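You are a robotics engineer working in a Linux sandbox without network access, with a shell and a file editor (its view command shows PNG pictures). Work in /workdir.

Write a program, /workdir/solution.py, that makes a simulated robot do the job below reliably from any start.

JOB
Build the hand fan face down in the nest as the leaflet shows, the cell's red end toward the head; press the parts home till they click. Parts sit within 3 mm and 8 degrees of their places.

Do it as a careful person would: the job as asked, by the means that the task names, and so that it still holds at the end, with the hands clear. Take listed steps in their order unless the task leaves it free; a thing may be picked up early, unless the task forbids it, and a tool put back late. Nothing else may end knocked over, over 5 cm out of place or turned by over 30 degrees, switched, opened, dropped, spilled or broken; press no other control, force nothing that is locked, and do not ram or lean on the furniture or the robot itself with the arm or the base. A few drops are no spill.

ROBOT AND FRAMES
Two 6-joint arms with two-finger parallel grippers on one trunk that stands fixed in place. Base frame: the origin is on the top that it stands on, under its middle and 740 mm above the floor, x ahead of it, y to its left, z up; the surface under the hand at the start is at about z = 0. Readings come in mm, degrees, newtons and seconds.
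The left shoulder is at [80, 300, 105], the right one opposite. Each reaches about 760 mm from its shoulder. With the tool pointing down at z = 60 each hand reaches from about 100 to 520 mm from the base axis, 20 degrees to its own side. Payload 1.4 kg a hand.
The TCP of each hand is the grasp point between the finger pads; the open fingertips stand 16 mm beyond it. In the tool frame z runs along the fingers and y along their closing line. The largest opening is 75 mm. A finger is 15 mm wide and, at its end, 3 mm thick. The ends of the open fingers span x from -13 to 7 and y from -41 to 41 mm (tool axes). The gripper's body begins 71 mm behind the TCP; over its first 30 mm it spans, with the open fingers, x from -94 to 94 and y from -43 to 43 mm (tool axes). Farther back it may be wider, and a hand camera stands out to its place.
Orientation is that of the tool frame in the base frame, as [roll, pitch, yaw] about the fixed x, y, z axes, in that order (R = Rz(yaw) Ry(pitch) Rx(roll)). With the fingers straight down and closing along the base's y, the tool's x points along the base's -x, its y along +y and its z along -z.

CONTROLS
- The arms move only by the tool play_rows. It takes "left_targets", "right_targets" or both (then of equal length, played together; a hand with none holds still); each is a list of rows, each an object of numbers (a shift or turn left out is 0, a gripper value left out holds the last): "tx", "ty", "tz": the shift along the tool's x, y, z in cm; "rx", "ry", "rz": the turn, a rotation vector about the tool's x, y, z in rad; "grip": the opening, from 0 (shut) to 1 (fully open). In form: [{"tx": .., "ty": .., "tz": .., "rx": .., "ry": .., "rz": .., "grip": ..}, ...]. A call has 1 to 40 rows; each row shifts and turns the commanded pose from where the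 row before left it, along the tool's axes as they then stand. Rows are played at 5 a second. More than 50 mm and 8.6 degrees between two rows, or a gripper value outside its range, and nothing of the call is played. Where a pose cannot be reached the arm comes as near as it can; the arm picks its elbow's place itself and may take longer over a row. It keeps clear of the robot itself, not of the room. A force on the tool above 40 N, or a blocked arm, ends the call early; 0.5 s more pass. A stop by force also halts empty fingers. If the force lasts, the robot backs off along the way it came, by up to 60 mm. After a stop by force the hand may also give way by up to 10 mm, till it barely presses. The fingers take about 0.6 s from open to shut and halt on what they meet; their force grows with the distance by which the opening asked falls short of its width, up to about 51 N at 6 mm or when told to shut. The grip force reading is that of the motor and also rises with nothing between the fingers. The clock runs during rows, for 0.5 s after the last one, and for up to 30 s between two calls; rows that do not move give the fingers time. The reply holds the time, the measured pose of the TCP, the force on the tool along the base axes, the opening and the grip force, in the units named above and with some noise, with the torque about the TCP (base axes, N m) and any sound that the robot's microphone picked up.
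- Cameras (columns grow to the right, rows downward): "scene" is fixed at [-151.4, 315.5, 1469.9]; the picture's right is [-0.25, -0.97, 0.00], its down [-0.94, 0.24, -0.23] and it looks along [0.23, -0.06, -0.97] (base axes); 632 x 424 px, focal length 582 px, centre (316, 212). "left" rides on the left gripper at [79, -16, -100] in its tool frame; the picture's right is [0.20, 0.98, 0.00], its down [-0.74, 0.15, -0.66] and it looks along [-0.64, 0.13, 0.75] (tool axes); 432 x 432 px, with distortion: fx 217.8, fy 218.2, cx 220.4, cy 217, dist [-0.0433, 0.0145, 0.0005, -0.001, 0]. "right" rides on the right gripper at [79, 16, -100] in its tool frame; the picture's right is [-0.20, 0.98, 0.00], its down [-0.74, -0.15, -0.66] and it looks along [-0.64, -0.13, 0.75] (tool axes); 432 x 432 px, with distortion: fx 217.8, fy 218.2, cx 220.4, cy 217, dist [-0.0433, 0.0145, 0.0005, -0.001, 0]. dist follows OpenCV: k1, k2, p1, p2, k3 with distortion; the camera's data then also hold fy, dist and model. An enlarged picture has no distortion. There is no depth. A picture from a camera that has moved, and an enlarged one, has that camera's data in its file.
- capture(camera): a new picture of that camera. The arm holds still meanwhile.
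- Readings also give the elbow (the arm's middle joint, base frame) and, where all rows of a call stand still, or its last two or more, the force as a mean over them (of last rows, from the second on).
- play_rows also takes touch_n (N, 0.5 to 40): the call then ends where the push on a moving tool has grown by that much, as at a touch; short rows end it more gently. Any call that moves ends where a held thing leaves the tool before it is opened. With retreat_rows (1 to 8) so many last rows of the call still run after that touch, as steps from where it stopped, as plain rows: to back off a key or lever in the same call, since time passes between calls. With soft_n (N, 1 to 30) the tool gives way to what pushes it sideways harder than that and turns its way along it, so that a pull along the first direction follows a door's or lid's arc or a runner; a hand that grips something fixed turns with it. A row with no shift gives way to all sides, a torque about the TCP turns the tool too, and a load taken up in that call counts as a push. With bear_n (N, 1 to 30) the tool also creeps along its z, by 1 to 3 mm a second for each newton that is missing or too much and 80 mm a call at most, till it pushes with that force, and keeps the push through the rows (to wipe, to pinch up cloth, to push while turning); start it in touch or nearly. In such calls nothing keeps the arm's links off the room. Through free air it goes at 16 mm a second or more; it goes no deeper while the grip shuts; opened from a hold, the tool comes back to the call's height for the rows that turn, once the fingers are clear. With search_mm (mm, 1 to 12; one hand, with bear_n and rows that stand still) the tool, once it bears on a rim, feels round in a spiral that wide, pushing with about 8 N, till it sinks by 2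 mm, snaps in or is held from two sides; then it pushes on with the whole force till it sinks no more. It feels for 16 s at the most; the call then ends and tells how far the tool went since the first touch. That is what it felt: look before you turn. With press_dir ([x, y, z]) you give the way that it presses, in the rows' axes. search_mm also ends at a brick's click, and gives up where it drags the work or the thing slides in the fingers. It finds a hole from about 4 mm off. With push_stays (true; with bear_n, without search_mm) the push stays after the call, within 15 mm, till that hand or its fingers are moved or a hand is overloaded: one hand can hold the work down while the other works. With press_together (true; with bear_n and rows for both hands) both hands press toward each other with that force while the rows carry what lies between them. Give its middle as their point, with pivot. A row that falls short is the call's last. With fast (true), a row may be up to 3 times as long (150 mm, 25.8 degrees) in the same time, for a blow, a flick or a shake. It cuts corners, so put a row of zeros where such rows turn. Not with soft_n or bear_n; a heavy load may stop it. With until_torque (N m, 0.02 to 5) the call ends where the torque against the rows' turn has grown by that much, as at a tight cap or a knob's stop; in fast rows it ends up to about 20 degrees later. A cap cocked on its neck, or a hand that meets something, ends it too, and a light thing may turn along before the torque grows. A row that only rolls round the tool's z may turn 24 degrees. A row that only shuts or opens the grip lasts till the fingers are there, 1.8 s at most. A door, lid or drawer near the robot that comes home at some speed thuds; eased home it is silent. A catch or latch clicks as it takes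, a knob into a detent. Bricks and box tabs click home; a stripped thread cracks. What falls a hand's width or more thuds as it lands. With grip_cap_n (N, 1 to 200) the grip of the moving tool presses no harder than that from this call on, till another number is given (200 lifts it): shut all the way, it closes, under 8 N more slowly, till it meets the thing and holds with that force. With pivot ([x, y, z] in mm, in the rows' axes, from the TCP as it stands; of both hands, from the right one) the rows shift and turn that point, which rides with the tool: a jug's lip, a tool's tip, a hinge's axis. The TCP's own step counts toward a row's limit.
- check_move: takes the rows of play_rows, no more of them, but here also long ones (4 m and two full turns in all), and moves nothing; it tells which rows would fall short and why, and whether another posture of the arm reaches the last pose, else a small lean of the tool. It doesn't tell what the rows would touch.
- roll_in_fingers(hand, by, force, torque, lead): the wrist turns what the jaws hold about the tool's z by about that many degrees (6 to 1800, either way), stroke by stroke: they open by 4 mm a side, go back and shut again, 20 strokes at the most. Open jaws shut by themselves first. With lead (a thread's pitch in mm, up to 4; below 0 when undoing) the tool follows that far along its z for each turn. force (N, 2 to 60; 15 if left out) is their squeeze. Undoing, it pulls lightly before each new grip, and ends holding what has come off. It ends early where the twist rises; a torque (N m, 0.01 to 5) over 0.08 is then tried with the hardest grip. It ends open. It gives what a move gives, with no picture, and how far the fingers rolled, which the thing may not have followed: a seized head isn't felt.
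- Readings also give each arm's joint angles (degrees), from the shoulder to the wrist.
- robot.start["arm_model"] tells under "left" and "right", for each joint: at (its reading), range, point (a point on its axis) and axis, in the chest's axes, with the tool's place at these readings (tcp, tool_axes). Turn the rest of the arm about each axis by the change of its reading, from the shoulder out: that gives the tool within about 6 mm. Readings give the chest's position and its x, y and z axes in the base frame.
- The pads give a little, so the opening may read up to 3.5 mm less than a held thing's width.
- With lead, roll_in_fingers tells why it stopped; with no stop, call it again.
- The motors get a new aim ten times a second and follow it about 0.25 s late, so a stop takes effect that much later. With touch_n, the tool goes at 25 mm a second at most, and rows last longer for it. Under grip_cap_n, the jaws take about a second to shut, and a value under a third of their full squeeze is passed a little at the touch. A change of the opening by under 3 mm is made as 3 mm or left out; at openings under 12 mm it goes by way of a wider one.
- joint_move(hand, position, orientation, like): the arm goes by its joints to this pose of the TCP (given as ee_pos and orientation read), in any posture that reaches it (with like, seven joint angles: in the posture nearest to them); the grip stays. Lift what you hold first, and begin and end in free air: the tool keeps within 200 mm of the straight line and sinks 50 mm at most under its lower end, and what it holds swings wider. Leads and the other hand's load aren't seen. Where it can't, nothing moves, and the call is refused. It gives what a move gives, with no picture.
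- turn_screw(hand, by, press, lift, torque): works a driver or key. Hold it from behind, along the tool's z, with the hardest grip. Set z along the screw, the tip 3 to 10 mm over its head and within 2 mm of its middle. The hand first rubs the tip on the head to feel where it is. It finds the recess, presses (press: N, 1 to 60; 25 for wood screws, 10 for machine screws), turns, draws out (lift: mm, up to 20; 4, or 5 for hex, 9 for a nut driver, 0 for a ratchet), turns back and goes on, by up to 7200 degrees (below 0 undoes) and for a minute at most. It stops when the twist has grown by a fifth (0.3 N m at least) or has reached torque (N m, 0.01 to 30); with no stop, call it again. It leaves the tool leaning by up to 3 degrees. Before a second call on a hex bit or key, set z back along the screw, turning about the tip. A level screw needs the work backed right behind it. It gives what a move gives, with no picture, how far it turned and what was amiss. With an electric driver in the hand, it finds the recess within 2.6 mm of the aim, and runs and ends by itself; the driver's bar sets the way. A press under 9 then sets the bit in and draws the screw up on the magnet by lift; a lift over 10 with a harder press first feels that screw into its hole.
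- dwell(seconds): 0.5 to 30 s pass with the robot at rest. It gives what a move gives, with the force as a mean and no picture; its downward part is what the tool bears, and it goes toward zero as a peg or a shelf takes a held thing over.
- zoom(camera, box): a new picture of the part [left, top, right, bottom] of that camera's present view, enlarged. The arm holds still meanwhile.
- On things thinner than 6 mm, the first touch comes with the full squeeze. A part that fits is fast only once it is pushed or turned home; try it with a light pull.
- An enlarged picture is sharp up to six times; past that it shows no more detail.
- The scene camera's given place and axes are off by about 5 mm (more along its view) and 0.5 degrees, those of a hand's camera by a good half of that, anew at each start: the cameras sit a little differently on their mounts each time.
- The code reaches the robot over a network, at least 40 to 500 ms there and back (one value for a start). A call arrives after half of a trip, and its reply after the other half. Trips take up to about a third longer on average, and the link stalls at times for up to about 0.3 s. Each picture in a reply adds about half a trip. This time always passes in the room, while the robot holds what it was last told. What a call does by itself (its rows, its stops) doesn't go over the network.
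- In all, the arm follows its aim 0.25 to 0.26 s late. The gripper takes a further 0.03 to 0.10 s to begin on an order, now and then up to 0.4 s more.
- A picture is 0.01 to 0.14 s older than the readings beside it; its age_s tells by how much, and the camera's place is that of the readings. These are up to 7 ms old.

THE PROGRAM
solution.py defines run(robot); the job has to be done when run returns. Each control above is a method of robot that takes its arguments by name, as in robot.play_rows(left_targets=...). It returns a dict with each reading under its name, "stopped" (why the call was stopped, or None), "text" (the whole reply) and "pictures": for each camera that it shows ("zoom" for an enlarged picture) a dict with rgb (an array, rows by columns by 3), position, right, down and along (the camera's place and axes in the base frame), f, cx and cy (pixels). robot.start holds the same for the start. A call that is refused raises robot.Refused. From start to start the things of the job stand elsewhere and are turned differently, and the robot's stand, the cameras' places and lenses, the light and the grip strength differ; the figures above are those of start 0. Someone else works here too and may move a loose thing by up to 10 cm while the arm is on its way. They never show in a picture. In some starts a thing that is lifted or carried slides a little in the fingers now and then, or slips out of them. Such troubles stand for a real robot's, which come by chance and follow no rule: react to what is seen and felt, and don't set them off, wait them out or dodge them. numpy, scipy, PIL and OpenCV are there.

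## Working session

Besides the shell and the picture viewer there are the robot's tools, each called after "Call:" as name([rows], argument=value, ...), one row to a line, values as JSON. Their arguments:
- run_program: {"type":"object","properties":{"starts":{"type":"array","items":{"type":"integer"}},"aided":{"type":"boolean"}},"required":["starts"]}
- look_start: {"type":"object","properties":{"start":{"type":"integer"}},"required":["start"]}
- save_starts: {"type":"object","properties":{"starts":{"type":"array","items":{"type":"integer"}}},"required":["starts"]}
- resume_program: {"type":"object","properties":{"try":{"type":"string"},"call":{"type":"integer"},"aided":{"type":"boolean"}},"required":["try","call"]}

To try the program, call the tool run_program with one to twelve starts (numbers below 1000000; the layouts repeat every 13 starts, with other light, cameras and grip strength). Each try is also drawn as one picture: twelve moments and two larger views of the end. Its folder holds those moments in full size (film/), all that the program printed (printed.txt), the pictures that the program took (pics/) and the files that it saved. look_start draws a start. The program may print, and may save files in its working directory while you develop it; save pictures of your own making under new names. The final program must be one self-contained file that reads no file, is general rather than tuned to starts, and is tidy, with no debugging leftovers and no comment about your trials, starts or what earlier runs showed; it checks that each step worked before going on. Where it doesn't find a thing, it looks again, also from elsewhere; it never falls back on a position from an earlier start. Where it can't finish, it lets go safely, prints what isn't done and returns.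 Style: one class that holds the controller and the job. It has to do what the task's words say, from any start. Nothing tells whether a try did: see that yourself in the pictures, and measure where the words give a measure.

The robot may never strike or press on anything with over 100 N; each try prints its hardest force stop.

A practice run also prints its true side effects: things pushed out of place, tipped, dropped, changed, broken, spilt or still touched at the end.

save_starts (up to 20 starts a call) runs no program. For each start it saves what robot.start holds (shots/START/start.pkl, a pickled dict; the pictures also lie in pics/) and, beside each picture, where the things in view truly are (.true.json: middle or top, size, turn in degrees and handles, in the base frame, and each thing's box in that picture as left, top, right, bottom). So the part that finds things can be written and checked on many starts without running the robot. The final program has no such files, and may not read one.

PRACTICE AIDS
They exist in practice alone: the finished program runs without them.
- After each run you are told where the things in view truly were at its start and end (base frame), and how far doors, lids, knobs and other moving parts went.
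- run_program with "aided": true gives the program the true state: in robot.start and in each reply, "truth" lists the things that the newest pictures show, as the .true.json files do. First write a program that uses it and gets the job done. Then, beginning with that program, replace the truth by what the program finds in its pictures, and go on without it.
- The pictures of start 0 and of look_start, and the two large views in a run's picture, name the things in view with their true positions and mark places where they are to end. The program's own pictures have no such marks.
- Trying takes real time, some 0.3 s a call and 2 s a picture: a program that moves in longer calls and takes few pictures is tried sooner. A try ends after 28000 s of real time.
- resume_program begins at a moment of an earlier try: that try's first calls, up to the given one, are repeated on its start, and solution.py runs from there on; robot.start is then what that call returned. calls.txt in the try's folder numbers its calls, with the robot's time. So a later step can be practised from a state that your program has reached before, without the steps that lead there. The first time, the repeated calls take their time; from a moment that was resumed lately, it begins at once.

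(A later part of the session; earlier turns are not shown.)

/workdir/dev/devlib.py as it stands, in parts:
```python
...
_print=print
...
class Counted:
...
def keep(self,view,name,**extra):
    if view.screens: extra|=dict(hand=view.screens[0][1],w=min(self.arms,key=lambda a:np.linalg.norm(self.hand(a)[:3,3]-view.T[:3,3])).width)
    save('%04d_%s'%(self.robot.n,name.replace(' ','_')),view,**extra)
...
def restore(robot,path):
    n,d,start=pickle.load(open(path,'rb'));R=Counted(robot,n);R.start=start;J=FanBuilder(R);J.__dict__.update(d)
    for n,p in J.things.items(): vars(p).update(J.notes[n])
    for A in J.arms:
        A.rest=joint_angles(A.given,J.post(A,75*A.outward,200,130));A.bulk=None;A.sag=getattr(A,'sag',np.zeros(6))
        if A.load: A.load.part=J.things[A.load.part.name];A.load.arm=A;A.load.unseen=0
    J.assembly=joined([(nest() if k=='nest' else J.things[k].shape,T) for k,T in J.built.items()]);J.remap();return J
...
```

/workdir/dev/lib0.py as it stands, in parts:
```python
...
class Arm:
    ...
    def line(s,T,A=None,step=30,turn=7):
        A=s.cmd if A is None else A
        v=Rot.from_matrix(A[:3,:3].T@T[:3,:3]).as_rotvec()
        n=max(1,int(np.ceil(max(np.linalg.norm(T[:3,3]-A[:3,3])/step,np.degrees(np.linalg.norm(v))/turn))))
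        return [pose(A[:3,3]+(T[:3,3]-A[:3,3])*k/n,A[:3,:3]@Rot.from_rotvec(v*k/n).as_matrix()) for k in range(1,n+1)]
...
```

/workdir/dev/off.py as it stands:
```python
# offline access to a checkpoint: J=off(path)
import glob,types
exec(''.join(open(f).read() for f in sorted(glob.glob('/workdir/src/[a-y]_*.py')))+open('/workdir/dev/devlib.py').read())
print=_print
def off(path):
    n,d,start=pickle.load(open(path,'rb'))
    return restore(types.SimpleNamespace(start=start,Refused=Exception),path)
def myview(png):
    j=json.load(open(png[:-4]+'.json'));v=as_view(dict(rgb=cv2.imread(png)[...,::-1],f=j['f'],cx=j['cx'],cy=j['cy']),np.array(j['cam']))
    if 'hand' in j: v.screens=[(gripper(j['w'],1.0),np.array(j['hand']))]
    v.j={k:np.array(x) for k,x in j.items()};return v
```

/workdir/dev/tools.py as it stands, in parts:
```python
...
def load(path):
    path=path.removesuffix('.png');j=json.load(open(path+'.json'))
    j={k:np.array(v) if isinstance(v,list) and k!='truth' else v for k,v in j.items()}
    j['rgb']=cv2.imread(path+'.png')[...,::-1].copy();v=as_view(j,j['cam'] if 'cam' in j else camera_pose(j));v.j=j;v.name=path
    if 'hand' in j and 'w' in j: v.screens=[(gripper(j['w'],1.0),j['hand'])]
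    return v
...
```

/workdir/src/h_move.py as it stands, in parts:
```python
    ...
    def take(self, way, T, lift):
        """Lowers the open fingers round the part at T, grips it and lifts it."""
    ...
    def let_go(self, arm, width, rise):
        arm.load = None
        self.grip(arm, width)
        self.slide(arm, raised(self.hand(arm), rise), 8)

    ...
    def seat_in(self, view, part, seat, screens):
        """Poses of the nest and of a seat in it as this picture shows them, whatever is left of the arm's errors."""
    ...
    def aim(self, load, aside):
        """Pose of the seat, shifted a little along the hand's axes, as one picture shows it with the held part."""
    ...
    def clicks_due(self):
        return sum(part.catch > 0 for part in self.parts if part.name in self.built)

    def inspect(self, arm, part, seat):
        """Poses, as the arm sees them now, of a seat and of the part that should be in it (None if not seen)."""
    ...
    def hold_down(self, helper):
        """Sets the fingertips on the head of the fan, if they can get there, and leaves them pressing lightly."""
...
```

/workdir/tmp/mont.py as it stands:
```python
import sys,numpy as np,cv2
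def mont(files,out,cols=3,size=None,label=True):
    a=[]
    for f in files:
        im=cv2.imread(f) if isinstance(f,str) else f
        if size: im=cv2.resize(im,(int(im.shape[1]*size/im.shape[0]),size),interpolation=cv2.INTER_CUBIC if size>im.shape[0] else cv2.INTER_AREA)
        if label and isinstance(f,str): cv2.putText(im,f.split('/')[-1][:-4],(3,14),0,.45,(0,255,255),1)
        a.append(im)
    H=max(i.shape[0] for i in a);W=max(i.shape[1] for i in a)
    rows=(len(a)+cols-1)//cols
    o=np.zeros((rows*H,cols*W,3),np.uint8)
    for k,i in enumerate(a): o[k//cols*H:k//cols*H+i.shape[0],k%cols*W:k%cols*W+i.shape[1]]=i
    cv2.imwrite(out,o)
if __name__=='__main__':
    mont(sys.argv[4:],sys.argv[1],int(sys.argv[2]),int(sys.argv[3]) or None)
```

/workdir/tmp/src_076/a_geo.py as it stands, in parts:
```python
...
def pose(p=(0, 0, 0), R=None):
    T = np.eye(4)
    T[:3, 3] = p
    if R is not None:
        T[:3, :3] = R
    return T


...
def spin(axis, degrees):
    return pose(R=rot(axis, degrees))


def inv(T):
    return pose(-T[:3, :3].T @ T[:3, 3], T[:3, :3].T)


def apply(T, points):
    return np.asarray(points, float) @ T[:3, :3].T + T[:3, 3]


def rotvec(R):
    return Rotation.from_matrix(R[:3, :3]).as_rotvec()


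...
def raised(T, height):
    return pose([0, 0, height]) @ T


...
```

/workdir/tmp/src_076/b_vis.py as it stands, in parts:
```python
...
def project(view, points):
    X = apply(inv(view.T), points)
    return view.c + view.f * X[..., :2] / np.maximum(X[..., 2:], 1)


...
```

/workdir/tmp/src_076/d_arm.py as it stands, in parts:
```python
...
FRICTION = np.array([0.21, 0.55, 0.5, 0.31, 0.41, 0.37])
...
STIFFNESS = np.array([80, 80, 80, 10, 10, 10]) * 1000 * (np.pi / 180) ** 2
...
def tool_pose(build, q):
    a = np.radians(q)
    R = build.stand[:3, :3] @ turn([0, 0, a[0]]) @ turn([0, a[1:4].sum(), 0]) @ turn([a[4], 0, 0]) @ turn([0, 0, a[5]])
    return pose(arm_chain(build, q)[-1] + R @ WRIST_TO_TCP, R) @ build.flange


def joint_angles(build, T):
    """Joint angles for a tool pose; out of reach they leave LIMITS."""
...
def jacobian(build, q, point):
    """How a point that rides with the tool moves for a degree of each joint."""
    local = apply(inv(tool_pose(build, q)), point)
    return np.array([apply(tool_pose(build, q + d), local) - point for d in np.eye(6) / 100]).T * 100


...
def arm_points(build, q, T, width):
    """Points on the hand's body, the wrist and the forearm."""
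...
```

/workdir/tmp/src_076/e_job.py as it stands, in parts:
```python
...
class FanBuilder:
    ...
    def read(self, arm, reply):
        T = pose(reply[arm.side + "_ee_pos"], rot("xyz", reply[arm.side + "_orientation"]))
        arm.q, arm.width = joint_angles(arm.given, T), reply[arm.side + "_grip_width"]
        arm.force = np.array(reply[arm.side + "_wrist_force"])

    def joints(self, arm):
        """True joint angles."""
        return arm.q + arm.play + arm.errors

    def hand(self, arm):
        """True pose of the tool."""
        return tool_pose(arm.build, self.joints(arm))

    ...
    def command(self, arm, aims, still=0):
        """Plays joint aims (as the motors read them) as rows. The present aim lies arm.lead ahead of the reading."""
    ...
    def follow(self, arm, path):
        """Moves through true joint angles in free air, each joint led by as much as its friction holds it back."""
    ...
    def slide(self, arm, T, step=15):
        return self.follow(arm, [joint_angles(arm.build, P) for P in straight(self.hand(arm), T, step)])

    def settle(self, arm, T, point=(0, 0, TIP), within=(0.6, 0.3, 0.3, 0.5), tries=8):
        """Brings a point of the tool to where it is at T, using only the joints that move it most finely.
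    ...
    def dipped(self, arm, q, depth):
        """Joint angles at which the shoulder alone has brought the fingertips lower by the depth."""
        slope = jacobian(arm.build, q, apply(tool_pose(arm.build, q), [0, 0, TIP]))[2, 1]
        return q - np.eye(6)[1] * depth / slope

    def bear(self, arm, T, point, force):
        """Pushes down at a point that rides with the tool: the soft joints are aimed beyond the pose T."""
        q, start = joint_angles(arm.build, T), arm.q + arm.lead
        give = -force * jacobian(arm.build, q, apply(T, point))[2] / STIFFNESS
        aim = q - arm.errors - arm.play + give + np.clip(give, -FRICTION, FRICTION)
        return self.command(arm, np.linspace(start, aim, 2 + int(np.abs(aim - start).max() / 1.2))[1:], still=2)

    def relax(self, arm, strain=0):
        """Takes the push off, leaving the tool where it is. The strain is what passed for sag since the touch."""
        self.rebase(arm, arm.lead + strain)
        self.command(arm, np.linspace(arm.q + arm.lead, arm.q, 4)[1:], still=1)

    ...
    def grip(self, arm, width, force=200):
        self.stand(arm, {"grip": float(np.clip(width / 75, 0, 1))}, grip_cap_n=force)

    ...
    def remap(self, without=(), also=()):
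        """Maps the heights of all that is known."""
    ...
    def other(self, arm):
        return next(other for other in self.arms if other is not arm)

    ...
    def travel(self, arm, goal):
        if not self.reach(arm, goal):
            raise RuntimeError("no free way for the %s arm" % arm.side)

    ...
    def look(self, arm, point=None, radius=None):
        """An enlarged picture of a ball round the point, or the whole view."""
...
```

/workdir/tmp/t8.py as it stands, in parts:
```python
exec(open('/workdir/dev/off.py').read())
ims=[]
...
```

Call:
resume_program(try="076_start76", call=670)

```text
start 76: the program ran to its end; ended at 860 s after 74 calls; force stops 0; side effects: hf rotor is still touched; picture: runs/077_start76/film.png
truly, at the start (base frame, mm): front housing middle [439.0, 216.0, 13.0], turned -7.0 degrees; round grille middle [135.0, 9.0, 6.0], turned -172.0 degrees; copper heat sink middle [246.0, 263.0, 5.0], turned -56.0 degrees; small motor middle [120.0, 234.0, 8.0], turned -175.0 degrees; small rotor middle [280.0, 344.0, 8.0], turned 137.0 degrees; bare frame middle [382.0, 417.0, 9.0], turned 7.0 degrees; driver board middle [187.0, 377.0, 19.0], turned -88.0 degrees; banded cell middle [332.0, 264.0, 9.0], turned 24.0 degrees; cell clamp middle [211.0, -151.0, 6.0], turned -110.0 degrees; wire loop middle [188.0, 327.0, 16.0], turned -88.0 degrees; open back shell middle [389.0, 43.0, 17.0], turned -13.0 degrees; trim ring middle [139.0, 114.0, 5.0], turned -117.0 degrees; carton of trim rings middle [599.0, -345.0, 55.0], turned -88.0 degrees; hand fan leaflet middle [604.0, 189.0, 133.0], turned -87.0 degrees; carton of rotors middle [593.0, -155.0, 85.0], turned -89.0 degrees; parts pallet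 middle [187.0, 377.0, 8.0], turned -88.0 degrees
truly, at the end (base frame, mm): front housing middle [332.0, 175.0, 23.0], turned -90.0 degrees; round grille middle [135.0, 9.0, 6.0], turned -172.0 degrees; copper heat sink middle [332.0, 175.0, 24.0], turned -1.0 degrees; small motor middle [332.0, 175.0, 33.0], turned -17.0 degrees; small rotor middle [332.0, 176.0, 46.0], turned 132.0 degrees; bare frame middle [281.0, 175.0, 31.0], turned -90.0 degrees; driver board middle [291.0, 175.0, 37.0], turned -91.0 degrees; banded cell middle [246.0, 175.0, 34.0], turned -91.0 degrees; cell clamp middle [247.0, 175.0, 39.0], turned -90.0 degrees; wire loop middle [193.0, 175.0, 35.0], turned -90.0 degrees; open back shell middle [389.0, 43.0, 17.0], turned -13.0 degrees; trim ring middle [139.0, 114.0, 5.0], turned -117.0 degrees; parts pallet middle [187.0, 377.0, 8.0], turned -88.0 degrees; hand fan leaflet middle [604.0, 189.0, 133.0], turned -87.0 degrees; carton of rotors middle [593.0, -155.0, 85.0], turned -89.0 degrees; carton of back shells middle [599.0, 505.0, 70.0], turned -91.0 degrees
0 [-0.69 -0.65  0.42] rot [0.05 0.02 0.07] F [1.1 0.5 0. ] 0
4_0_0_0 [-0.01  0.53 -0.75] rot [0.25 0.12 0.07] F [-0.9  0.1  5.6] 0
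9_0_0_0 [-0.35  0.54 -1.35] rot [0.25 0.22 0.17] F [-0.2 -0.9 10.7] 0
14_0_0_0 [-0.29  0.45 -1.74] rot [0.26 0.42 0.06] F [-0.6  0.3 16.2] 0
19_0_0_0 [-0.22  0.76 -2.23] rot [0.26 0.52 0.06] F [-0.8 -0.8 21.2] 0
22_0_0_0 [-0.76  1.26 -2.52] rot [0.26 0.62 0.26] F [-0.2 -0.2 22.2] 0
22_0_-2_0 [-0.98 -0.6  -3.05] rot [-0.04  0.72 -0.04] F [-0.8  2.1 24.5] 0
22_0_-4_0 [-1.83 -1.8  -3.28] rot [-0.45  0.93 -0.14] F [-0.1  2.6 21.7] 0
22_0_-6_0 [-2.41 -4.63 -3.74] rot [-1.34  1.23 -0.15] F [ 0.1  4.2 21.3] 0
22_0_-3_1 [-2.1  -1.9  -3.17] rot [-0.46  0.86 -0.94] F [ 1.4  3.2 23.3] 0
22_0_-3_-1 [-1.81 -1.67 -3.46] rot [-0.34  1.22  0.25] F [-0.1  3.2 22.6] 0
22_0_0_0 [-1.16  1.01 -2.51] rot [0.06 1.01 0.36] F [ 0.1 -0.3 23.5] 0
22_0_3_0 [-1.06  1.93 -2.49] rot [0.16 1.01 0.46] F [ 1.5 -1.8 22.7] 0
```

```bash
cd /workdir; ls runs/077_start76/my/*.png; grep -v -E "settle|nest \[|work \[" runs/077_start76/log.txt | cut -c1-200; python3 tmp/mont.py tmp/m.png 4 480 runs/077_start76/my/*_p_*.png
```

```text
runs/077_start76/my/0673_hover_wire_loop.png
runs/077_start76/my/0676_hover_wire_loop.png
runs/077_start76/my/0687_lowered_wire_loop.png
runs/077_start76/my/0694_placed_wire_loop.png
runs/077_start76/my/0706_p_0.png
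runs/077_start76/my/0709_p_4_0_0_0.png
runs/077_start76/my/0712_p_9_0_0_0.png
runs/077_start76/my/0715_p_14_0_0_0.png
runs/077_start76/my/0718_p_19_0_0_0.png
runs/077_start76/my/0721_p_22_0_0_0.png
runs/077_start76/my/0724_p_22_0_-2_0.png
runs/077_start76/my/0727_p_22_0_-4_0.png
runs/077_start76/my/0730_p_22_0_-6_0.png
runs/077_start76/my/0733_p_22_0_-3_1.png
runs/077_start76/my/0736_p_22_0_-3_-1.png
runs/077_start76/my/0739_p_22_0_0_0.png
runs/077_start76/my/0742_p_22_0_3_0.png
== checkpoint 671 over wire loop t 928 cpu 1
  in hand [ 0.11  0.01  0.06 -0.05 -0.05  0.16] 0.44 21.31 0.33 9.26 
  in hand [-0.03 -0.   -0.02 -0.05  0.01  0.14] 0.54 32.14 0.43 19.99 
  start [ 0.92 -0.88  5.18] dipped [ 0.51 -1.62  2.79]
  lowered [ 0.51 -1.62  2.79] [-0.3  0.2  3.7]
  visual gap [-2.13 -0.4   2.16] encoder [-2.33 -0.54  2.34] yaw -0.6 0.44
  strain [ 0.01  0.46 -0.02  0.05  0.   -0.  ]
  relaxed [ 0.42 -1.33  3.2 ] [1.2 0.6 2.2]
  placed [ 0.17  0.14  1.19  5.56 -0.1  -0.82] 0.52 76.15 0.46 49.58 
  steady [-0.1  -0.51  0.1 ] [-2.8 -2.   7.2] [ 45.32  54.82  52.26  45.35 -47.7   12.82]
```

View /workdir/tmp/m.png

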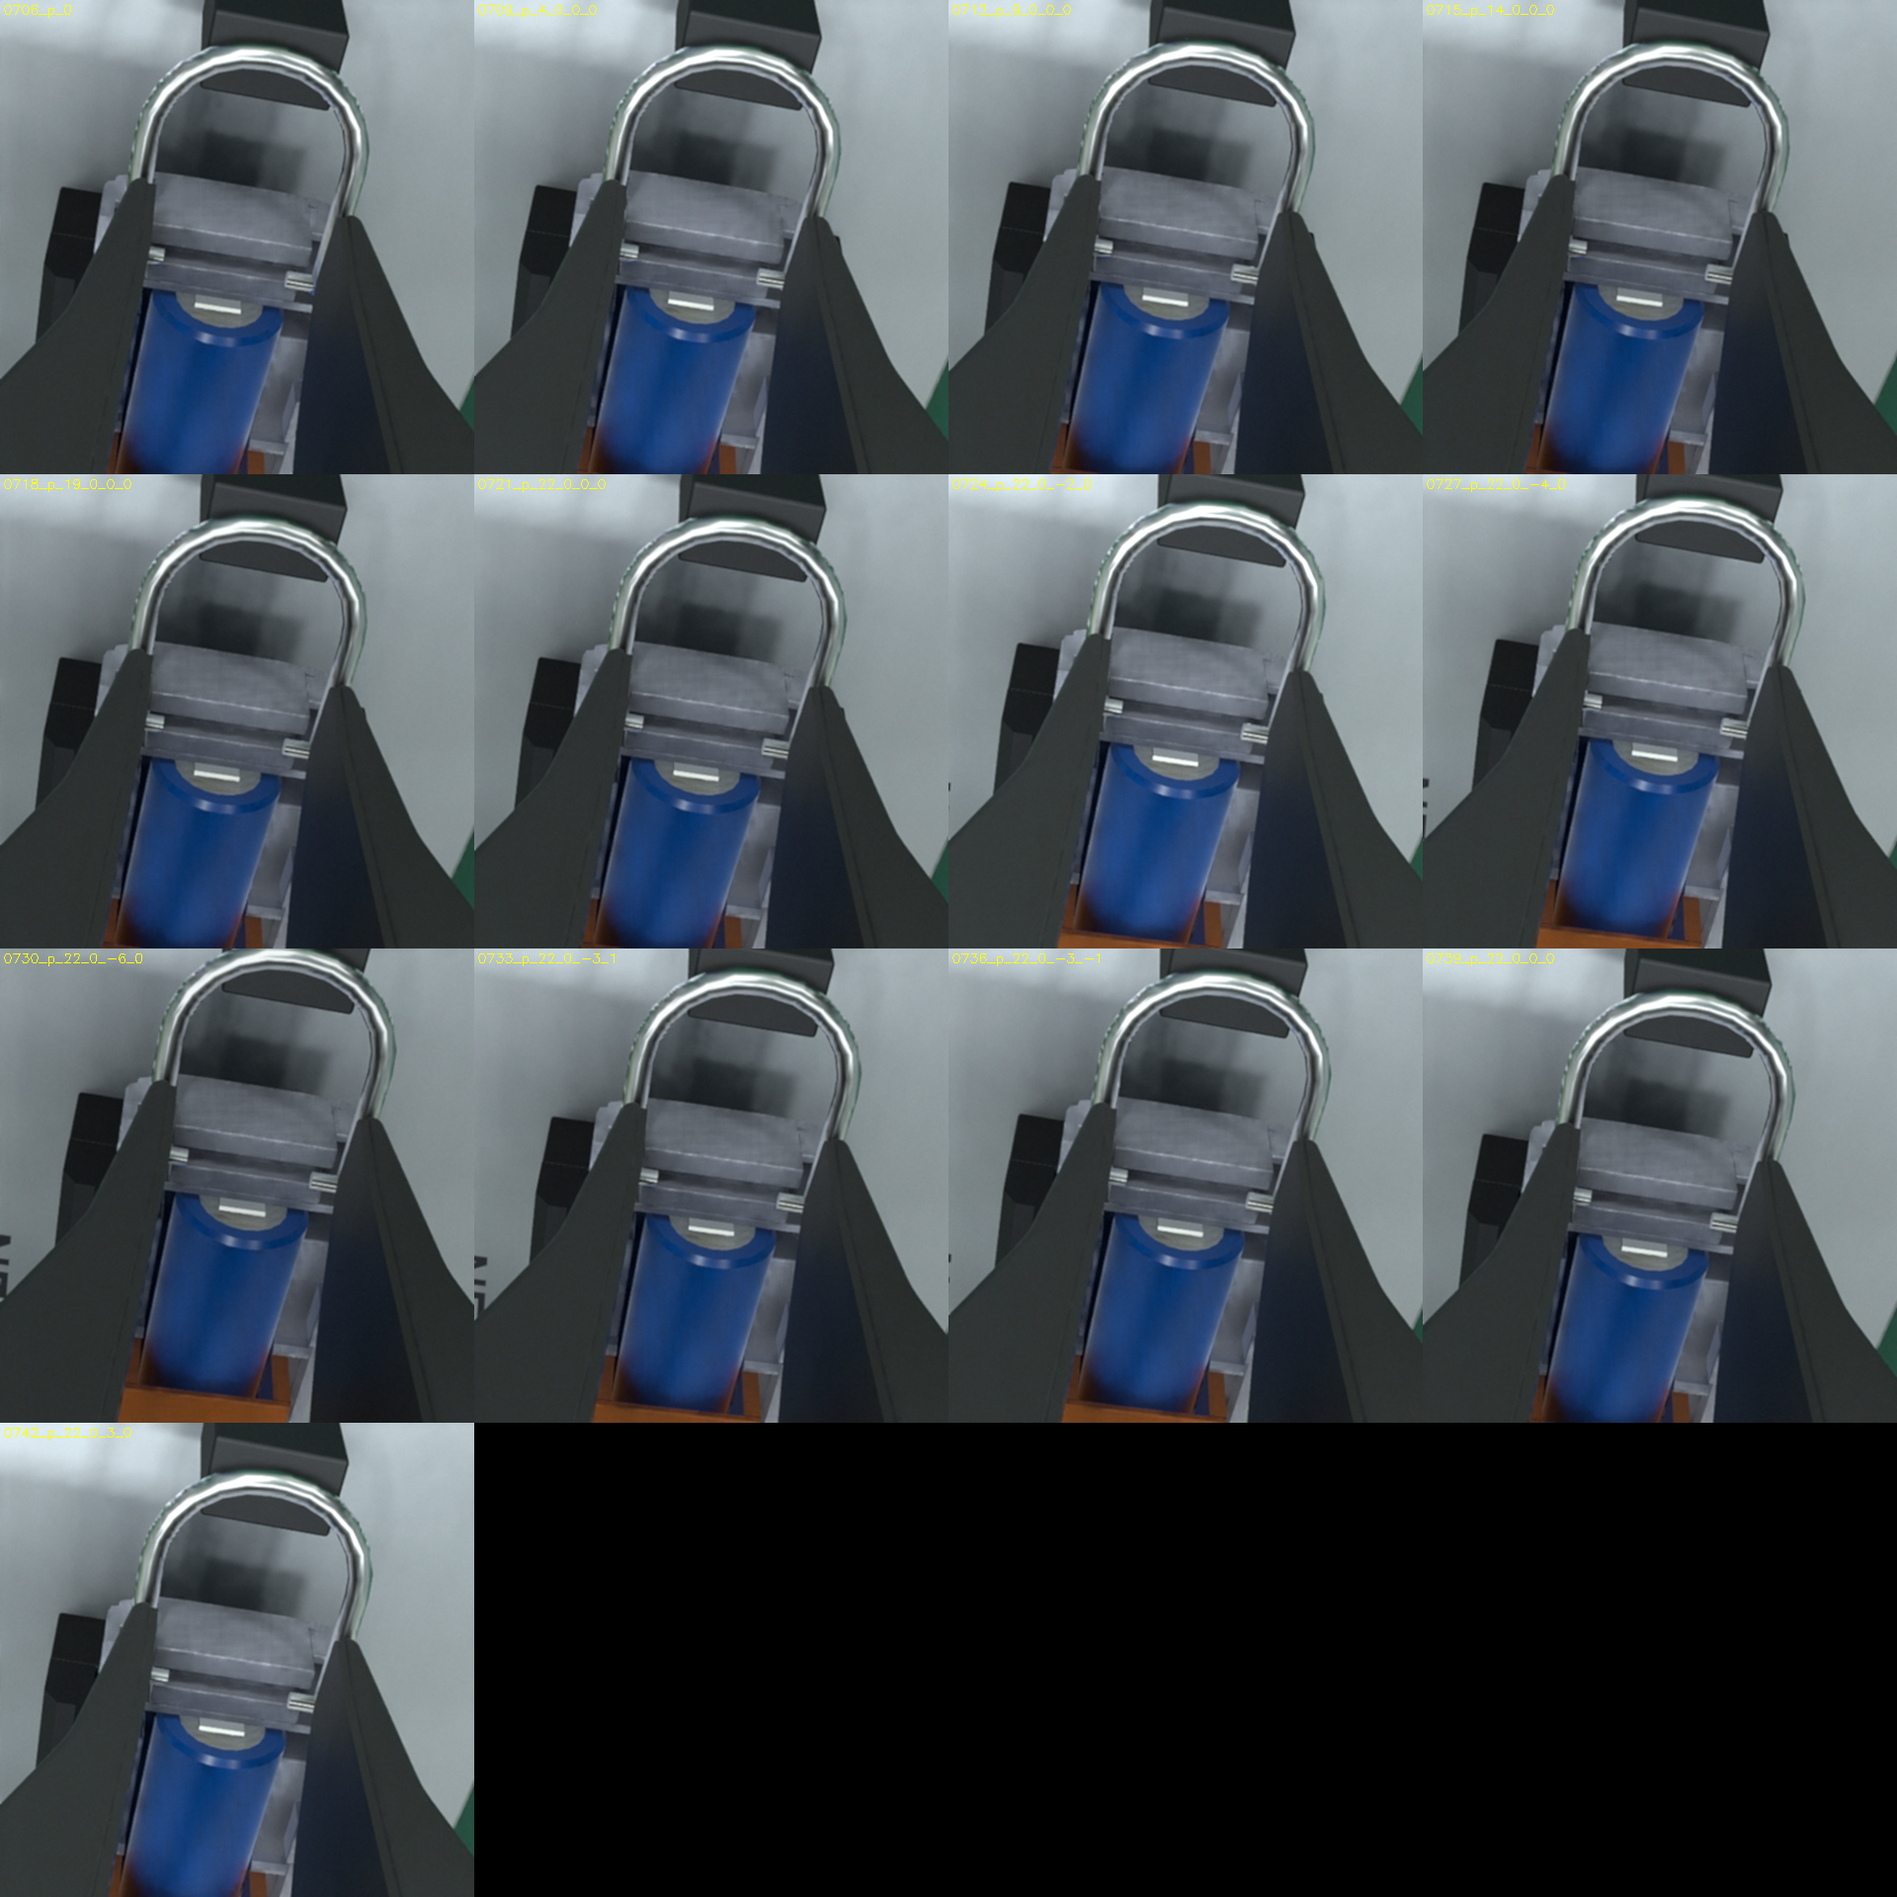

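```bash
cd /workdir; cat > tmp/crop.py <<'E'
exec(open('/workdir/dev/off.py').read())
def crop(png,z=4.4,S=11):
    v=myview(png);seat=np.array(v.j['seat'])
    xs,ys=np.meshgrid(np.arange(-15,15,1/S),np.arange(20,10,-1/S))
    uv=project(v,apply(seat,np.stack([xs,ys,0*xs+z],-1).reshape(-1,3))).reshape(*xs.shape,2).astype(np.float32)
    im=cv2.remap(np.ascontiguousarray(v.rgb[...,::-1]),uv[...,0],uv[...,1],cv2.INTER_CUBIC)
    im=np.uint8(np.clip(im*(150/np.percentile(im,80)),0,255))
    for y in (16.63,13.7): cv2.line(im,(S*13,int((20-y)*S)),(S*17,int((20-y)*S)),(0,0,255),1)
    cv2.putText(im,png.split('/')[-1][:-4][:22],(70,14),0,.5,(0,255,255),1);return im
fs=sorted(glob.glob('runs/%s/my/*_s_*.png'%sys.argv[1]));n=int(sys.argv[2])
ims=[crop(f) for f in fs];ims+=[ims[0]*0]*(-len(ims)%n)
cv2.imwrite('tmp/m.png',np.vstack([np.hstack(ims[k:k+n]) for k in range(0,len(ims),n)]))
E
cat > tmp/exp2.py <<'E'
Counted.most=500
def snap(J,arm,way,tag):
    S=J.nest@way.seat;v=J.look(arm,apply(S,way.part.middle),way.part.radius+20)
    nest,seat=J.seat_in(v,way.part,way.seat,[(way.part.shape,S)]);J.keep(v,'s '+tag,seat=seat)
    return seat
def lower(self,load,seat,tilt,shift,end,drag=0):
    arm,part=load.arm,load.part
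    P=pose([0,15.1,2])@spin('x',tilt)@pose([0,-15.1,-2]);pin=np.array([0,15.1,2.])
    above=lambda h,s=shift: pose(self.nest[:3,:3]@[0,s,h])@seat@P@inv(load.pose)
    before=lambda e: tool_pose(arm.build,self.dipped(arm,joint_angles(arm.build,above(e-.5)),-2.5))
    where=lambda: apply(inv(seat)@self.hand(arm)@load.pose,pin)-pin
    self.slide(arm,before(3.3),5);seat=self.aim(load,(0,0))
    self.settle(arm,before(3.3),apply(load.pose,pin),tries=8);sag=arm.sag;w0=where()
    self.follow(arm,[self.dipped(arm,self.joints(arm),where()[2]-end)]);w1=where();f=self.nest[:3,:3].T@arm.force
    _print('tilt',tilt,'shift',shift,'end',end,w0,w1,f,'rot',np.degrees(rotvec(inv(seat)@self.hand(arm)@load.pose)))
    return sag
def run(robot):
    J=restore(robot,'/workdir/runs/076_start76/cp_0670_over_wire_loop.pk')
    arm=[a for a in J.arms if a.load][0];way=arm.load;part=way.part
    for k,(tilt,shift,end) in enumerate([(0,-1.3,1.7),(0,-1.3,1.7),(0,-.6,2.2),(0,-.6,2.2),(4.5,-1.3,1.7),(4.5,-1.3,1.7),(4.5,-.6,2.2),(4.5,-.6,2.2)]):
        J.travel(arm, raised(J.nest @ way.seat, 12.3) @ inv(way.pose))
        sag=lower(J,way,J.aim(way,(0,0)),tilt,shift,end);snap(J,arm,way,'%d low'%k)
        J.relax(arm,arm.sag-sag);snap(J,arm,way,'%d relax'%k)
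        arm.load=None;J.grip(arm,way.grasp.width+6);snap(J,arm,way,'%d open'%k)
        J.slide(arm,raised(J.hand(arm),20),8);snap(J,arm,way,'%d up'%k)
        seat,T=J.inspect(arm,part,way.seat)
        J.take(way,T,13.3)
E
./mk tmp/exp2.py
```

```text
built
```

Call:
resume_program(try="076_start76", call=670)

```text
start 76: the program crashed; ended at 969 s after 205 calls; force stops 0; side effects: none; picture: runs/078_start76/film.png
truly, at the start (base frame, mm): front housing middle [439.0, 216.0, 13.0], turned -7.0 degrees; round grille middle [135.0, 9.0, 6.0], turned -172.0 degrees; copper heat sink middle [246.0, 263.0, 5.0], turned -56.0 degrees; small motor middle [120.0, 234.0, 8.0], turned -175.0 degrees; small rotor middle [280.0, 344.0, 8.0], turned 137.0 degrees; bare frame middle [382.0, 417.0, 9.0], turned 7.0 degrees; driver board middle [187.0, 377.0, 19.0], turned -88.0 degrees; banded cell middle [332.0, 264.0, 9.0], turned 24.0 degrees; cell clamp middle [211.0, -151.0, 6.0], turned -110.0 degrees; wire loop middle [188.0, 327.0, 16.0], turned -88.0 degrees; open back shell middle [389.0, 43.0, 17.0], turned -13.0 degrees; trim ring middle [139.0, 114.0, 5.0], turned -117.0 degrees; carton of trim rings middle [599.0, -345.0, 55.0], turned -88.0 degrees; hand fan leaflet middle [604.0, 189.0, 133.0], turned -87.0 degrees; carton of rotors middle [593.0, -155.0, 85.0], turned -89.0 degrees; parts pallet middle [187.0, 377.0, 8.0], turned -88.0 degrees
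truly, at the end (base frame, mm): front housing middle [332.0, 175.0, 23.0], turned -90.0 degrees; round grille middle [135.0, 9.0, 6.0], turned -172.0 degrees; copper heat sink middle [332.0, 175.0, 24.0], turned -1.0 degrees; small motor middle [332.0, 174.0, 34.0], turned -18.0 degrees; small rotor middle [332.0, 175.0, 46.0], turned 132.0 degrees; bare frame middle [281.0, 175.0, 32.0], turned -90.0 degrees; driver board middle [291.0, 175.0, 37.0], turned -91.0 degrees; banded cell middle [246.0, 175.0, 34.0], turned -91.0 degrees; cell clamp middle [247.0, 175.0, 39.0], turned -90.0 degrees; wire loop middle [180.0, 173.0, 12.0], turned -91.0 degrees; open back shell middle [389.0, 43.0, 17.0], turned -13.0 degrees; trim ring middle [139.0, 114.0, 5.0], turned -117.0 degrees; parts pallet middle [187.0, 377.0, 8.0], turned -88.0 degrees; hand fan leaflet middle [604.0, 189.0, 133.0], turned -87.0 degrees
tilt 0 shift -1.3 end 1.7 [ 0.66 -0.61  5.56] [ 0.67 -1.11  3.61] [-1.2 -0.   3.1] rot [-0.24  0.18 -0.32]
tilt 0 shift -1.3 end 1.7 [ 0.6  -0.47  5.9 ] [ 0.38 -0.88  2.49] [ 0.2 -0.5  1.9] rot [ 0.14  0.16 -0.11]
tilt 0 shift -0.6 end 2.2 [0.82 0.95 5.29] [-0.15 -0.06  3.21] [ 0.2 -1.1  3.6] rot [ 0.44 -0.4   0.15]
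tilt 0 shift -0.6 end 2.2 [0.74 0.36 5.97] [ 0.52 -0.12  2.18] [-0.4 -0.2  0.6] rot [-0.18 -0.6   0.37]
tilt 4.5 shift -1.3 end 1.7 [ 0.47 -0.41  5.18] [ 0.65 -1.5   3.5 ] [-1.4 -1.3  4.3] rot [ 4.32 -0.08  0.06]
tilt 4.5 shift -1.3 end 1.7 [ 0.35 -0.49  5.39] [ 0.11 -1.25  4.37] [-0.5 -0.9  4.3] rot [ 4.11 -0.57  0.23]
Traceback (most recent call last):
  File "solution.py", line 2237, in run
    J.take(way,T,13.3)
    ~~~~~~^^^^^^^^^^^^
  File "solution.py", line 1787, in take
    goal = T @ grasp.pose
           ~~^~~~~~~~~~~~
ValueError: matmul: Input operand 0 does not have enough dimensions (has 0, gufunc core with signature (n?,k),(k,m?)->(n?,m?) requires 1)
```

```bash
cd /workdir; python3 tmp/crop.py $(ls runs | tail -1) 4
```

```text
(no output)
```

View /workdir/tmp/m.png

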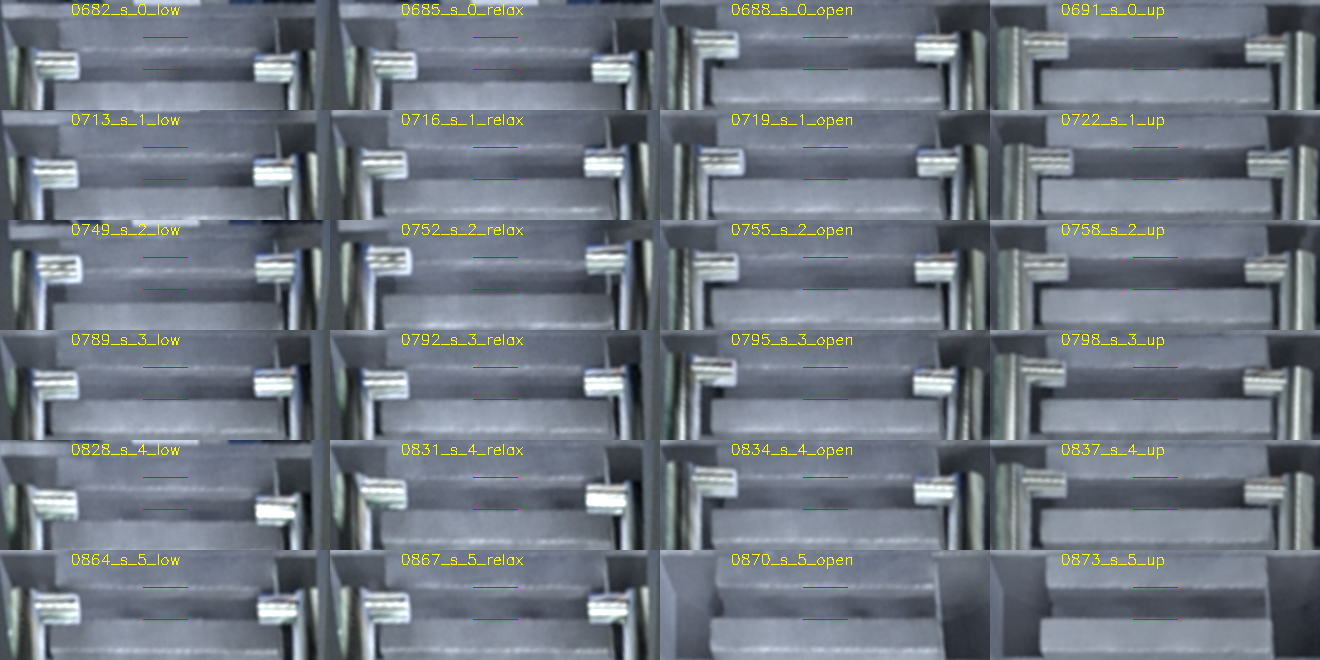

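```bash
cd /workdir; cat > tmp/exp3.py <<'E'
Counted.most=500
def snap(J,arm,way,tag):
    S=J.nest@way.seat;v=J.look(arm,apply(S,way.part.middle),way.part.radius+20)
    nest,seat=J.seat_in(v,way.part,way.seat,[(way.part.shape,S)]);J.keep(v,'s '+tag,seat=seat)
    return seat
pin=np.array([0,15.1,2.])
def lower(self,load,seat,tilt,shift,end,k):
    arm,part=load.arm,load.part
    P=pose(pin)@spin('x',tilt)@pose(-pin)
    above=lambda h,s=shift: pose(self.nest[:3,:3]@[0,s,h])@seat@P@inv(load.pose)
    before=lambda e: tool_pose(arm.build,self.dipped(arm,joint_angles(arm.build,above(e-.5)),-2.5))
    where=lambda: apply(inv(seat)@self.hand(arm)@load.pose,pin)-pin
    self.slide(arm,before(3.3),5);seat=self.aim(load,(0,0))
    self.settle(arm,before(3.3),apply(load.pose,pin),tries=8);sag=arm.sag;w0=where()
    snap(self,arm,load,'%d over'%k)
    self.follow(arm,[self.dipped(arm,self.joints(arm),where()[2]-end)]);w1=where();f=self.nest[:3,:3].T@arm.force
    _print('tilt',tilt,'shift',shift,'end',end,w0,w1,f,'rot',np.degrees(rotvec(inv(seat)@self.hand(arm)@load.pose)))
    snap(self,arm,load,'%d low'%k);T=self.hand(arm)
    for force in (4,9,14,19,24):
        ok=self.bear(arm,T,apply(load.pose,pin),force);c=self.clicks-self.clicks_due()
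        _print('   ',force,where(),self.nest[:3,:3].T@arm.force,c,arm.width)
        if force==9: snap(self,arm,load,'%d 9N'%k)
        if c or not ok: break
    snap(self,arm,load,'%d end'%k)
    self.relax(arm,arm.sag-sag);_print('   relaxed',where(),self.nest[:3,:3].T@arm.force,self.clicks-self.clicks_due())
    return c
def run(robot):
    J=restore(robot,CP)
    arm=[a for a in J.arms if a.load][0];way=arm.load;part=way.part;helper=J.other(arm)
    J.read(arm,robot.start)
    hover=raised(J.nest @ way.seat, 12.3) @ inv(way.pose)
    arm.bulk = cKDTree(np.vstack([arm_points(arm.build, joint_angles(arm.build, T), T, arm.width) for T in (hover,raised(hover,-13),raised(hover,15))]))
    _print('held',J.hold_down(helper))
    for k,(tilt,shift,end) in enumerate(TRIES):
        if lower(J,way,J.aim(way,(0,0)),tilt,shift,end,k):
            J.let_go(arm,way.grasp.width+6,20);_print('let go',J.clicks-J.clicks_due());snap(J,arm,way,'%d up'%k);break
        J.slide(arm,raised(J.hand(arm),9),5)
CP='/workdir/runs/076_start76/cp_0670_over_wire_loop.pk'
TRIES=[(0,1.2,2.6),(0,-2,2.6),(0,-.6,2.6),(0,-1.2,2.6),(0,0,2.6),(0,-.6,2.6)]
E
./mk tmp/exp3.py
```

```text
built
```

Call:
resume_program(try="076_start76", call=670)

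```text
start 76: the program ran to its end; ended at 812 s after 32 calls; force stops 0; side effects: none; picture: runs/079_start76/film.png
truly, at the start (base frame, mm): front housing middle [439.0, 216.0, 13.0], turned -7.0 degrees; round grille middle [135.0, 9.0, 6.0], turned -172.0 degrees; copper heat sink middle [246.0, 263.0, 5.0], turned -56.0 degrees; small motor middle [120.0, 234.0, 8.0], turned -175.0 degrees; small rotor middle [280.0, 344.0, 8.0], turned 137.0 degrees; bare frame middle [382.0, 417.0, 9.0], turned 7.0 degrees; driver board middle [187.0, 377.0, 19.0], turned -88.0 degrees; banded cell middle [332.0, 264.0, 9.0], turned 24.0 degrees; cell clamp middle [211.0, -151.0, 6.0], turned -110.0 degrees; wire loop middle [188.0, 327.0, 16.0], turned -88.0 degrees; open back shell middle [389.0, 43.0, 17.0], turned -13.0 degrees; trim ring middle [139.0, 114.0, 5.0], turned -117.0 degrees; carton of trim rings middle [599.0, -345.0, 55.0], turned -88.0 degrees; hand fan leaflet middle [604.0, 189.0, 133.0], turned -87.0 degrees; carton of rotors middle [593.0, -155.0, 85.0], turned -89.0 degrees; parts pallet middle [187.0, 377.0, 8.0], turned -88.0 degrees
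truly, at the end (base frame, mm): front housing middle [332.0, 175.0, 23.0], turned -90.0 degrees; round grille middle [135.0, 9.0, 6.0], turned -172.0 degrees; copper heat sink middle [332.0, 175.0, 24.0], turned -1.0 degrees; small motor middle [332.0, 174.0, 34.0], turned -17.0 degrees; small rotor middle [332.0, 175.0, 46.0], turned 132.0 degrees; bare frame middle [281.0, 175.0, 32.0], turned -90.0 degrees; driver board middle [291.0, 175.0, 37.0], turned -91.0 degrees; banded cell middle [246.0, 175.0, 34.0], turned -91.0 degrees; cell clamp middle [247.0, 175.0, 39.0], turned -90.0 degrees; wire loop middle [192.0, 175.0, 34.0], turned -91.0 degrees; open back shell middle [389.0, 43.0, 17.0], turned -13.0 degrees; trim ring middle [139.0, 114.0, 5.0], turned -117.0 degrees; parts pallet middle [187.0, 377.0, 8.0], turned -88.0 degrees; hand fan leaflet middle [604.0, 189.0, 133.0], turned -87.0 degrees
held False
tilt 0 shift 1.2 end 2.6 [0.34 1.   5.68] [0.45 0.22 3.12] [-0.8  0.1  2.3] rot [ 0.01  0.2  -0.37]
    4 [0.25 1.7  1.52] [0.2 0.6 4.9] 0 27.3
    9 [0.44 2.34 0.56] [ 0.2 -0.3  9.8] 0 27.3
    14 [ 0.09  2.57 -0.21] [-0.6  0.3 14. ] 0 27.3
    19 [ 0.31  2.76 -0.64] [-0.   0.6 18.3] 1 27.3
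   relaxed [0.23 0.13 1.1 ] [-0.6  1.3  1.8] 1
let go 1
```

```bash
cd /workdir; python3 tmp/crop.py $(ls runs | tail -1) 4;  grep -v -E "settle|nest \[|work \[" runs/$(ls runs | tail -1)/log.txt | cut -c1-200
```

```text
  in hand [ 0.03 -0.01  0.02 -0.03 -0.02  0.1 ] 0.45 22.59 0.5 28.12 
  in hand [ 0.1   0.01  0.06 -0.03 -0.03  0.1 ] 0.5 27.36 0.31 7.37 
  #695  heard: snap
```

View /workdir/tmp/m.png

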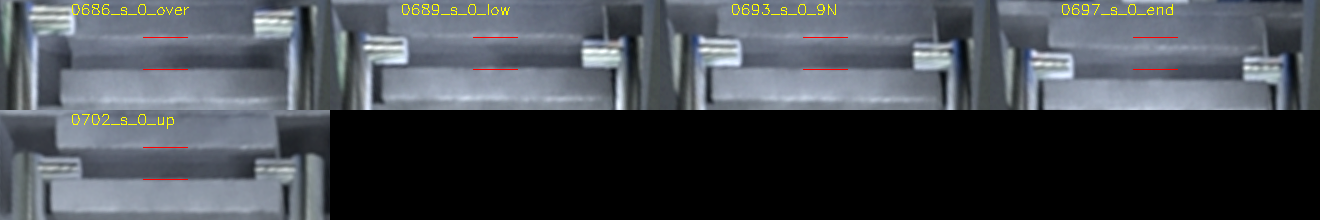

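```bash
cd /workdir; cat > tmp/exp3.py <<'E'
Counted.most=500
def bear2(self, arm, T, point, force, side=(0,0)):
    q, start = joint_angles(arm.build, T), arm.q + arm.lead
    give = np.r_[side, -force] @ jacobian(arm.build, q, apply(T, point)) / STIFFNESS
    aim = q - arm.errors - arm.play + give + np.clip(give, -FRICTION, FRICTION)
    return self.command(arm, np.linspace(start, aim, 2 + int(np.abs(aim - start).max() / 1.2))[1:], still=2)
def tr(J):
    r=J.robot.capture(camera='scene');t={x['name']:x for x in r['truth']}
    return ' '.join('%s %s t%s'%(k[-5:],[round(c) for c in t[k]['centre']],t[k]['tilt']) for k in ('front housing','wire loop') if k in t)
def snap(J,arm,way,tag):
    S=J.nest@way.seat;v=J.look(arm,apply(S,way.part.middle),way.part.radius+20)
    nest,seat=J.seat_in(v,way.part,way.seat,[(way.part.shape,S)]);J.keep(v,'s '+tag,seat=seat)
    return seat
pin=np.array([0,15.1,2.])
def lower(self,load,seat,slant,shift,end,k):
    arm,part=load.arm,load.part
    above=lambda h,s=shift: pose(self.nest[:3,:3]@[0,s,h])@seat@inv(load.pose)
    before=lambda e: tool_pose(arm.build,self.dipped(arm,joint_angles(arm.build,above(e-.5)),-2.5))
    where=lambda: apply(inv(seat)@self.hand(arm)@load.pose,pin)-pin
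    self.slide(arm,before(3.3),5);seat=self.aim(load,(0,0))
    self.settle(arm,before(3.3),apply(load.pose,pin),tries=8);sag=arm.sag;w0=where()
    self.follow(arm,[self.dipped(arm,self.joints(arm),where()[2]-end)]);w1=where();f=self.nest[:3,:3].T@arm.force
    _print('slant',slant,'shift',shift,w0,w1,f)
    snap(self,arm,load,'%d low'%k);T=self.hand(arm)
    for force in (4,9,14,19,24):
        ok=bear2(self,arm,T,apply(load.pose,pin),force,self.nest[:2,1]*slant*force);c=self.clicks-self.clicks_due()
        _print('   ',force,where(),self.nest[:3,:3].T@arm.force,c,tr(self))
        if force==9: snap(self,arm,load,'%d 9N'%k)
        if c or not ok or where()[2]<-4: break
    snap(self,arm,load,'%d end'%k)
    self.relax(arm,arm.sag-sag);_print('   relaxed',where(),self.nest[:3,:3].T@arm.force,self.clicks-self.clicks_due(),tr(self))
    snap(self,arm,load,'%d relaxed'%k)
    return c
def run(robot):
    J=restore(robot,CP)
    arm=[a for a in J.arms if a.load][0];way=arm.load;part=way.part;helper=J.other(arm)
    J.read(arm,robot.start)
    for k,(slant,shift,end) in enumerate(TRIES):
        if lower(J,way,J.aim(way,(0,0)),slant,shift,end,k):
            J.let_go(arm,way.grasp.width+6,20);_print('let go',J.clicks-J.clicks_due());snap(J,arm,way,'%d up'%k);break
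        J.slide(arm,raised(J.hand(arm),9),5)
CP='/workdir/runs/076_start76/cp_0670_over_wire_loop.pk'
TRIES=[(.15,2.2,2.6),(0,2.2,2.6),(.15,-3,2.6),(0,-3,2.6),(.15,-1.2,2.6),(.15,-.4,2.6),(.15,0,2.6)]
E
./mk tmp/exp3.py
```

```text
built
```

Call:
resume_program(try="076_start76", call=670, aided=true)

```text
start 76: the program ran to its end; ended at 960 s after 217 calls; force stops 0; side effects: hf loop is still touched; picture: runs/080_start76/film.png
truly, at the start (base frame, mm): front housing middle [439.0, 216.0, 13.0], turned -7.0 degrees; round grille middle [135.0, 9.0, 6.0], turned -172.0 degrees; copper heat sink middle [246.0, 263.0, 5.0], turned -56.0 degrees; small motor middle [120.0, 234.0, 8.0], turned -175.0 degrees; small rotor middle [280.0, 344.0, 8.0], turned 137.0 degrees; bare frame middle [382.0, 417.0, 9.0], turned 7.0 degrees; driver board middle [187.0, 377.0, 19.0], turned -88.0 degrees; banded cell middle [332.0, 264.0, 9.0], turned 24.0 degrees; cell clamp middle [211.0, -151.0, 6.0], turned -110.0 degrees; wire loop middle [188.0, 327.0, 16.0], turned -88.0 degrees; open back shell middle [389.0, 43.0, 17.0], turned -13.0 degrees; trim ring middle [139.0, 114.0, 5.0], turned -117.0 degrees; carton of trim rings middle [599.0, -345.0, 55.0], turned -88.0 degrees; hand fan leaflet middle [604.0, 189.0, 133.0], turned -87.0 degrees; carton of rotors middle [593.0, -155.0, 85.0], turned -89.0 degrees; parts pallet middle [187.0, 377.0, 8.0], turned -88.0 degrees
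truly, at the end (base frame, mm): front housing middle [332.0, 175.0, 23.0], turned -90.0 degrees; round grille middle [135.0, 9.0, 6.0], turned -172.0 degrees; copper heat sink middle [332.0, 175.0, 24.0], turned -1.0 degrees; small motor middle [332.0, 175.0, 34.0], turned -17.0 degrees; small rotor middle [332.0, 175.0, 46.0], turned 132.0 degrees; bare frame middle [281.0, 175.0, 32.0], turned -90.0 degrees; driver board middle [291.0, 175.0, 37.0], turned -91.0 degrees; banded cell middle [246.0, 175.0, 34.0], turned -91.0 degrees; cell clamp middle [247.0, 175.0, 39.0], turned -90.0 degrees; wire loop middle [193.0, 176.0, 45.0], turned -90.0 degrees; open back shell middle [389.0, 43.0, 17.0], turned -13.0 degrees; trim ring middle [139.0, 114.0, 5.0], turned -117.0 degrees; parts pallet middle [187.0, 377.0, 8.0], turned -88.0 degrees; hand fan leaflet middle [604.0, 189.0, 133.0], turned -87.0 degrees
2  2.18] [-0.4 -0.2  1. ]
    4 [-0.69 -2.09  1.44] [-0.2 -0.1  5. ] 0 using [333, 175, 24] t1  loop [189, 175, 36] t4
    9 [-0.18 -2.13 -0.24] [ 1.8 -0.4  9.5] 0 using [332, 175, 35] t6  loop [188, 175, 35] t4
    14 [-0.08 -1.82 -0.64] [ 0.7  0.1 14.4] 0 using [332, 175, 36] t6  loop [188, 175, 34] t4
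    19 [-0.02 -1.66 -1.18] [-0.1  0.9 18.9] 0 using [332, 175, 38] t7  loop [188, 175, 34] t3
    24 [ 0.5  -1.84 -1.59] [-0.2  1.7 23.2] 0 using [332, 175, 38] t8  loop [188, 175, 34] t3
   relaxed [ 0.32 -4.52  1.31] [-0.7  0.8  4.9] 0 using [332, 175, 30] t3  loop [188, 175, 35] t3
slant 0.15 shift -1.2 [ 0.54 -0.72  5.23] [ 1.05 -0.39  1.98] [-0.7 -2.   0.8]
    4 [0.71 0.96 1.26] [ 0.6 -0.5  4.4] 0 using [332, 175, 23] t0  loop [193, 175, 35] t4
    9 [0.94 2.01 0.43] [ 0.5 -0.5 10.4] 0 using [332, 175, 25] t1  loop [192, 175, 35] t4
    14 [ 1.12  2.32 -0.07] [ 0.7 -0.7 14.8] 0 using [332, 175, 26] t1  loop [192, 175, 35] t4
    19 [ 1.3   2.69 -0.3 ] [ 0.6  0.1 19. ] 0 using [332, 176, 27] t2  loop [192, 175, 35] t4
    24 [ 1.3   3.23 -1.16] [ 1.1 -1.4 21.8] 0 using [333, 176, 29] t3  loop [193, 175, 34] t3
   relaxed [ 1.35 -0.41  1.65] [ 0.4 -0.8  1.6] 0 using [333, 176, 23] t0  loop [193, 175, 35] t3
slant 0.15 shift -0.4 [0.49 0.4  5.37] [-0.24  0.58  2.82] [-0.1 -1.3  0.1]
    4 [0.04 1.36 1.28] [0.1 0.  5.2] 0 using [332, 175, 24] t1  loop [192, 175, 35] t3
    9 [-0.41  2.09  0.12] [ 0.8  1.  11.1] 0 using [332, 175, 29] t3  loop [192, 175, 34] t3
    14 [-0.22  2.52 -0.35] [ 0.3  0.  14.9] 0 using [332, 175, 30] t3  loop [192, 175, 34] t3
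    19 [-0.13  2.65 -1.02] [ 0.5  0.6 18.8] 0 using [332, 175, 30] t4  loop [192, 175, 34] t2
    24 [ 0.07  2.99 -1.5 ] [ 0.9  0.1 23.5] 0 using [332, 175, 32] t4  loop [192, 175, 34] t2
   relaxed [-0.25  0.32  1.93] [-0.   0.7  2.5] 0 using [332, 175, 24] t1  loop [192, 175, 35] t2
slant 0.15 shift 0 [0.45 0.17 5.97] [ 0.51 -0.31  4.44] [-0.1 -1.2  0.9]
    4 [0.19 1.24 1.57] [ 0.6 -0.1  4.6] 0 using [332, 175, 23] t0  loop [193, 175, 35] t1
    9 [ 0.37  1.67 -0.02] [ 0.4 -1.   6.5] 0 using [332, 175, 29] t3  loop [192, 175, 35] t1
    14 [ 0.13  2.27 -0.7 ] [ 0.4 -1.2 12.9] 0 using [332, 175, 32] t5  loop [192, 175, 34] t1
    19 [ 0.42  2.69 -1.4 ] [ 0.4 -1.4 16.9] 0 using [332, 175, 35] t6  loop [192, 175, 34] t1
    24 [ 0.52  3.12 -1.87] [ 1.1 -2.6 23.7] 0 using [332, 175, 35] t6  loop [192, 175, 34] t1
   relaxed [0.18 0.09 1.9 ] [-0.4  0.6  1.7] 0 using [332, 175, 23] t0  loop [192, 175, 35] t1
```

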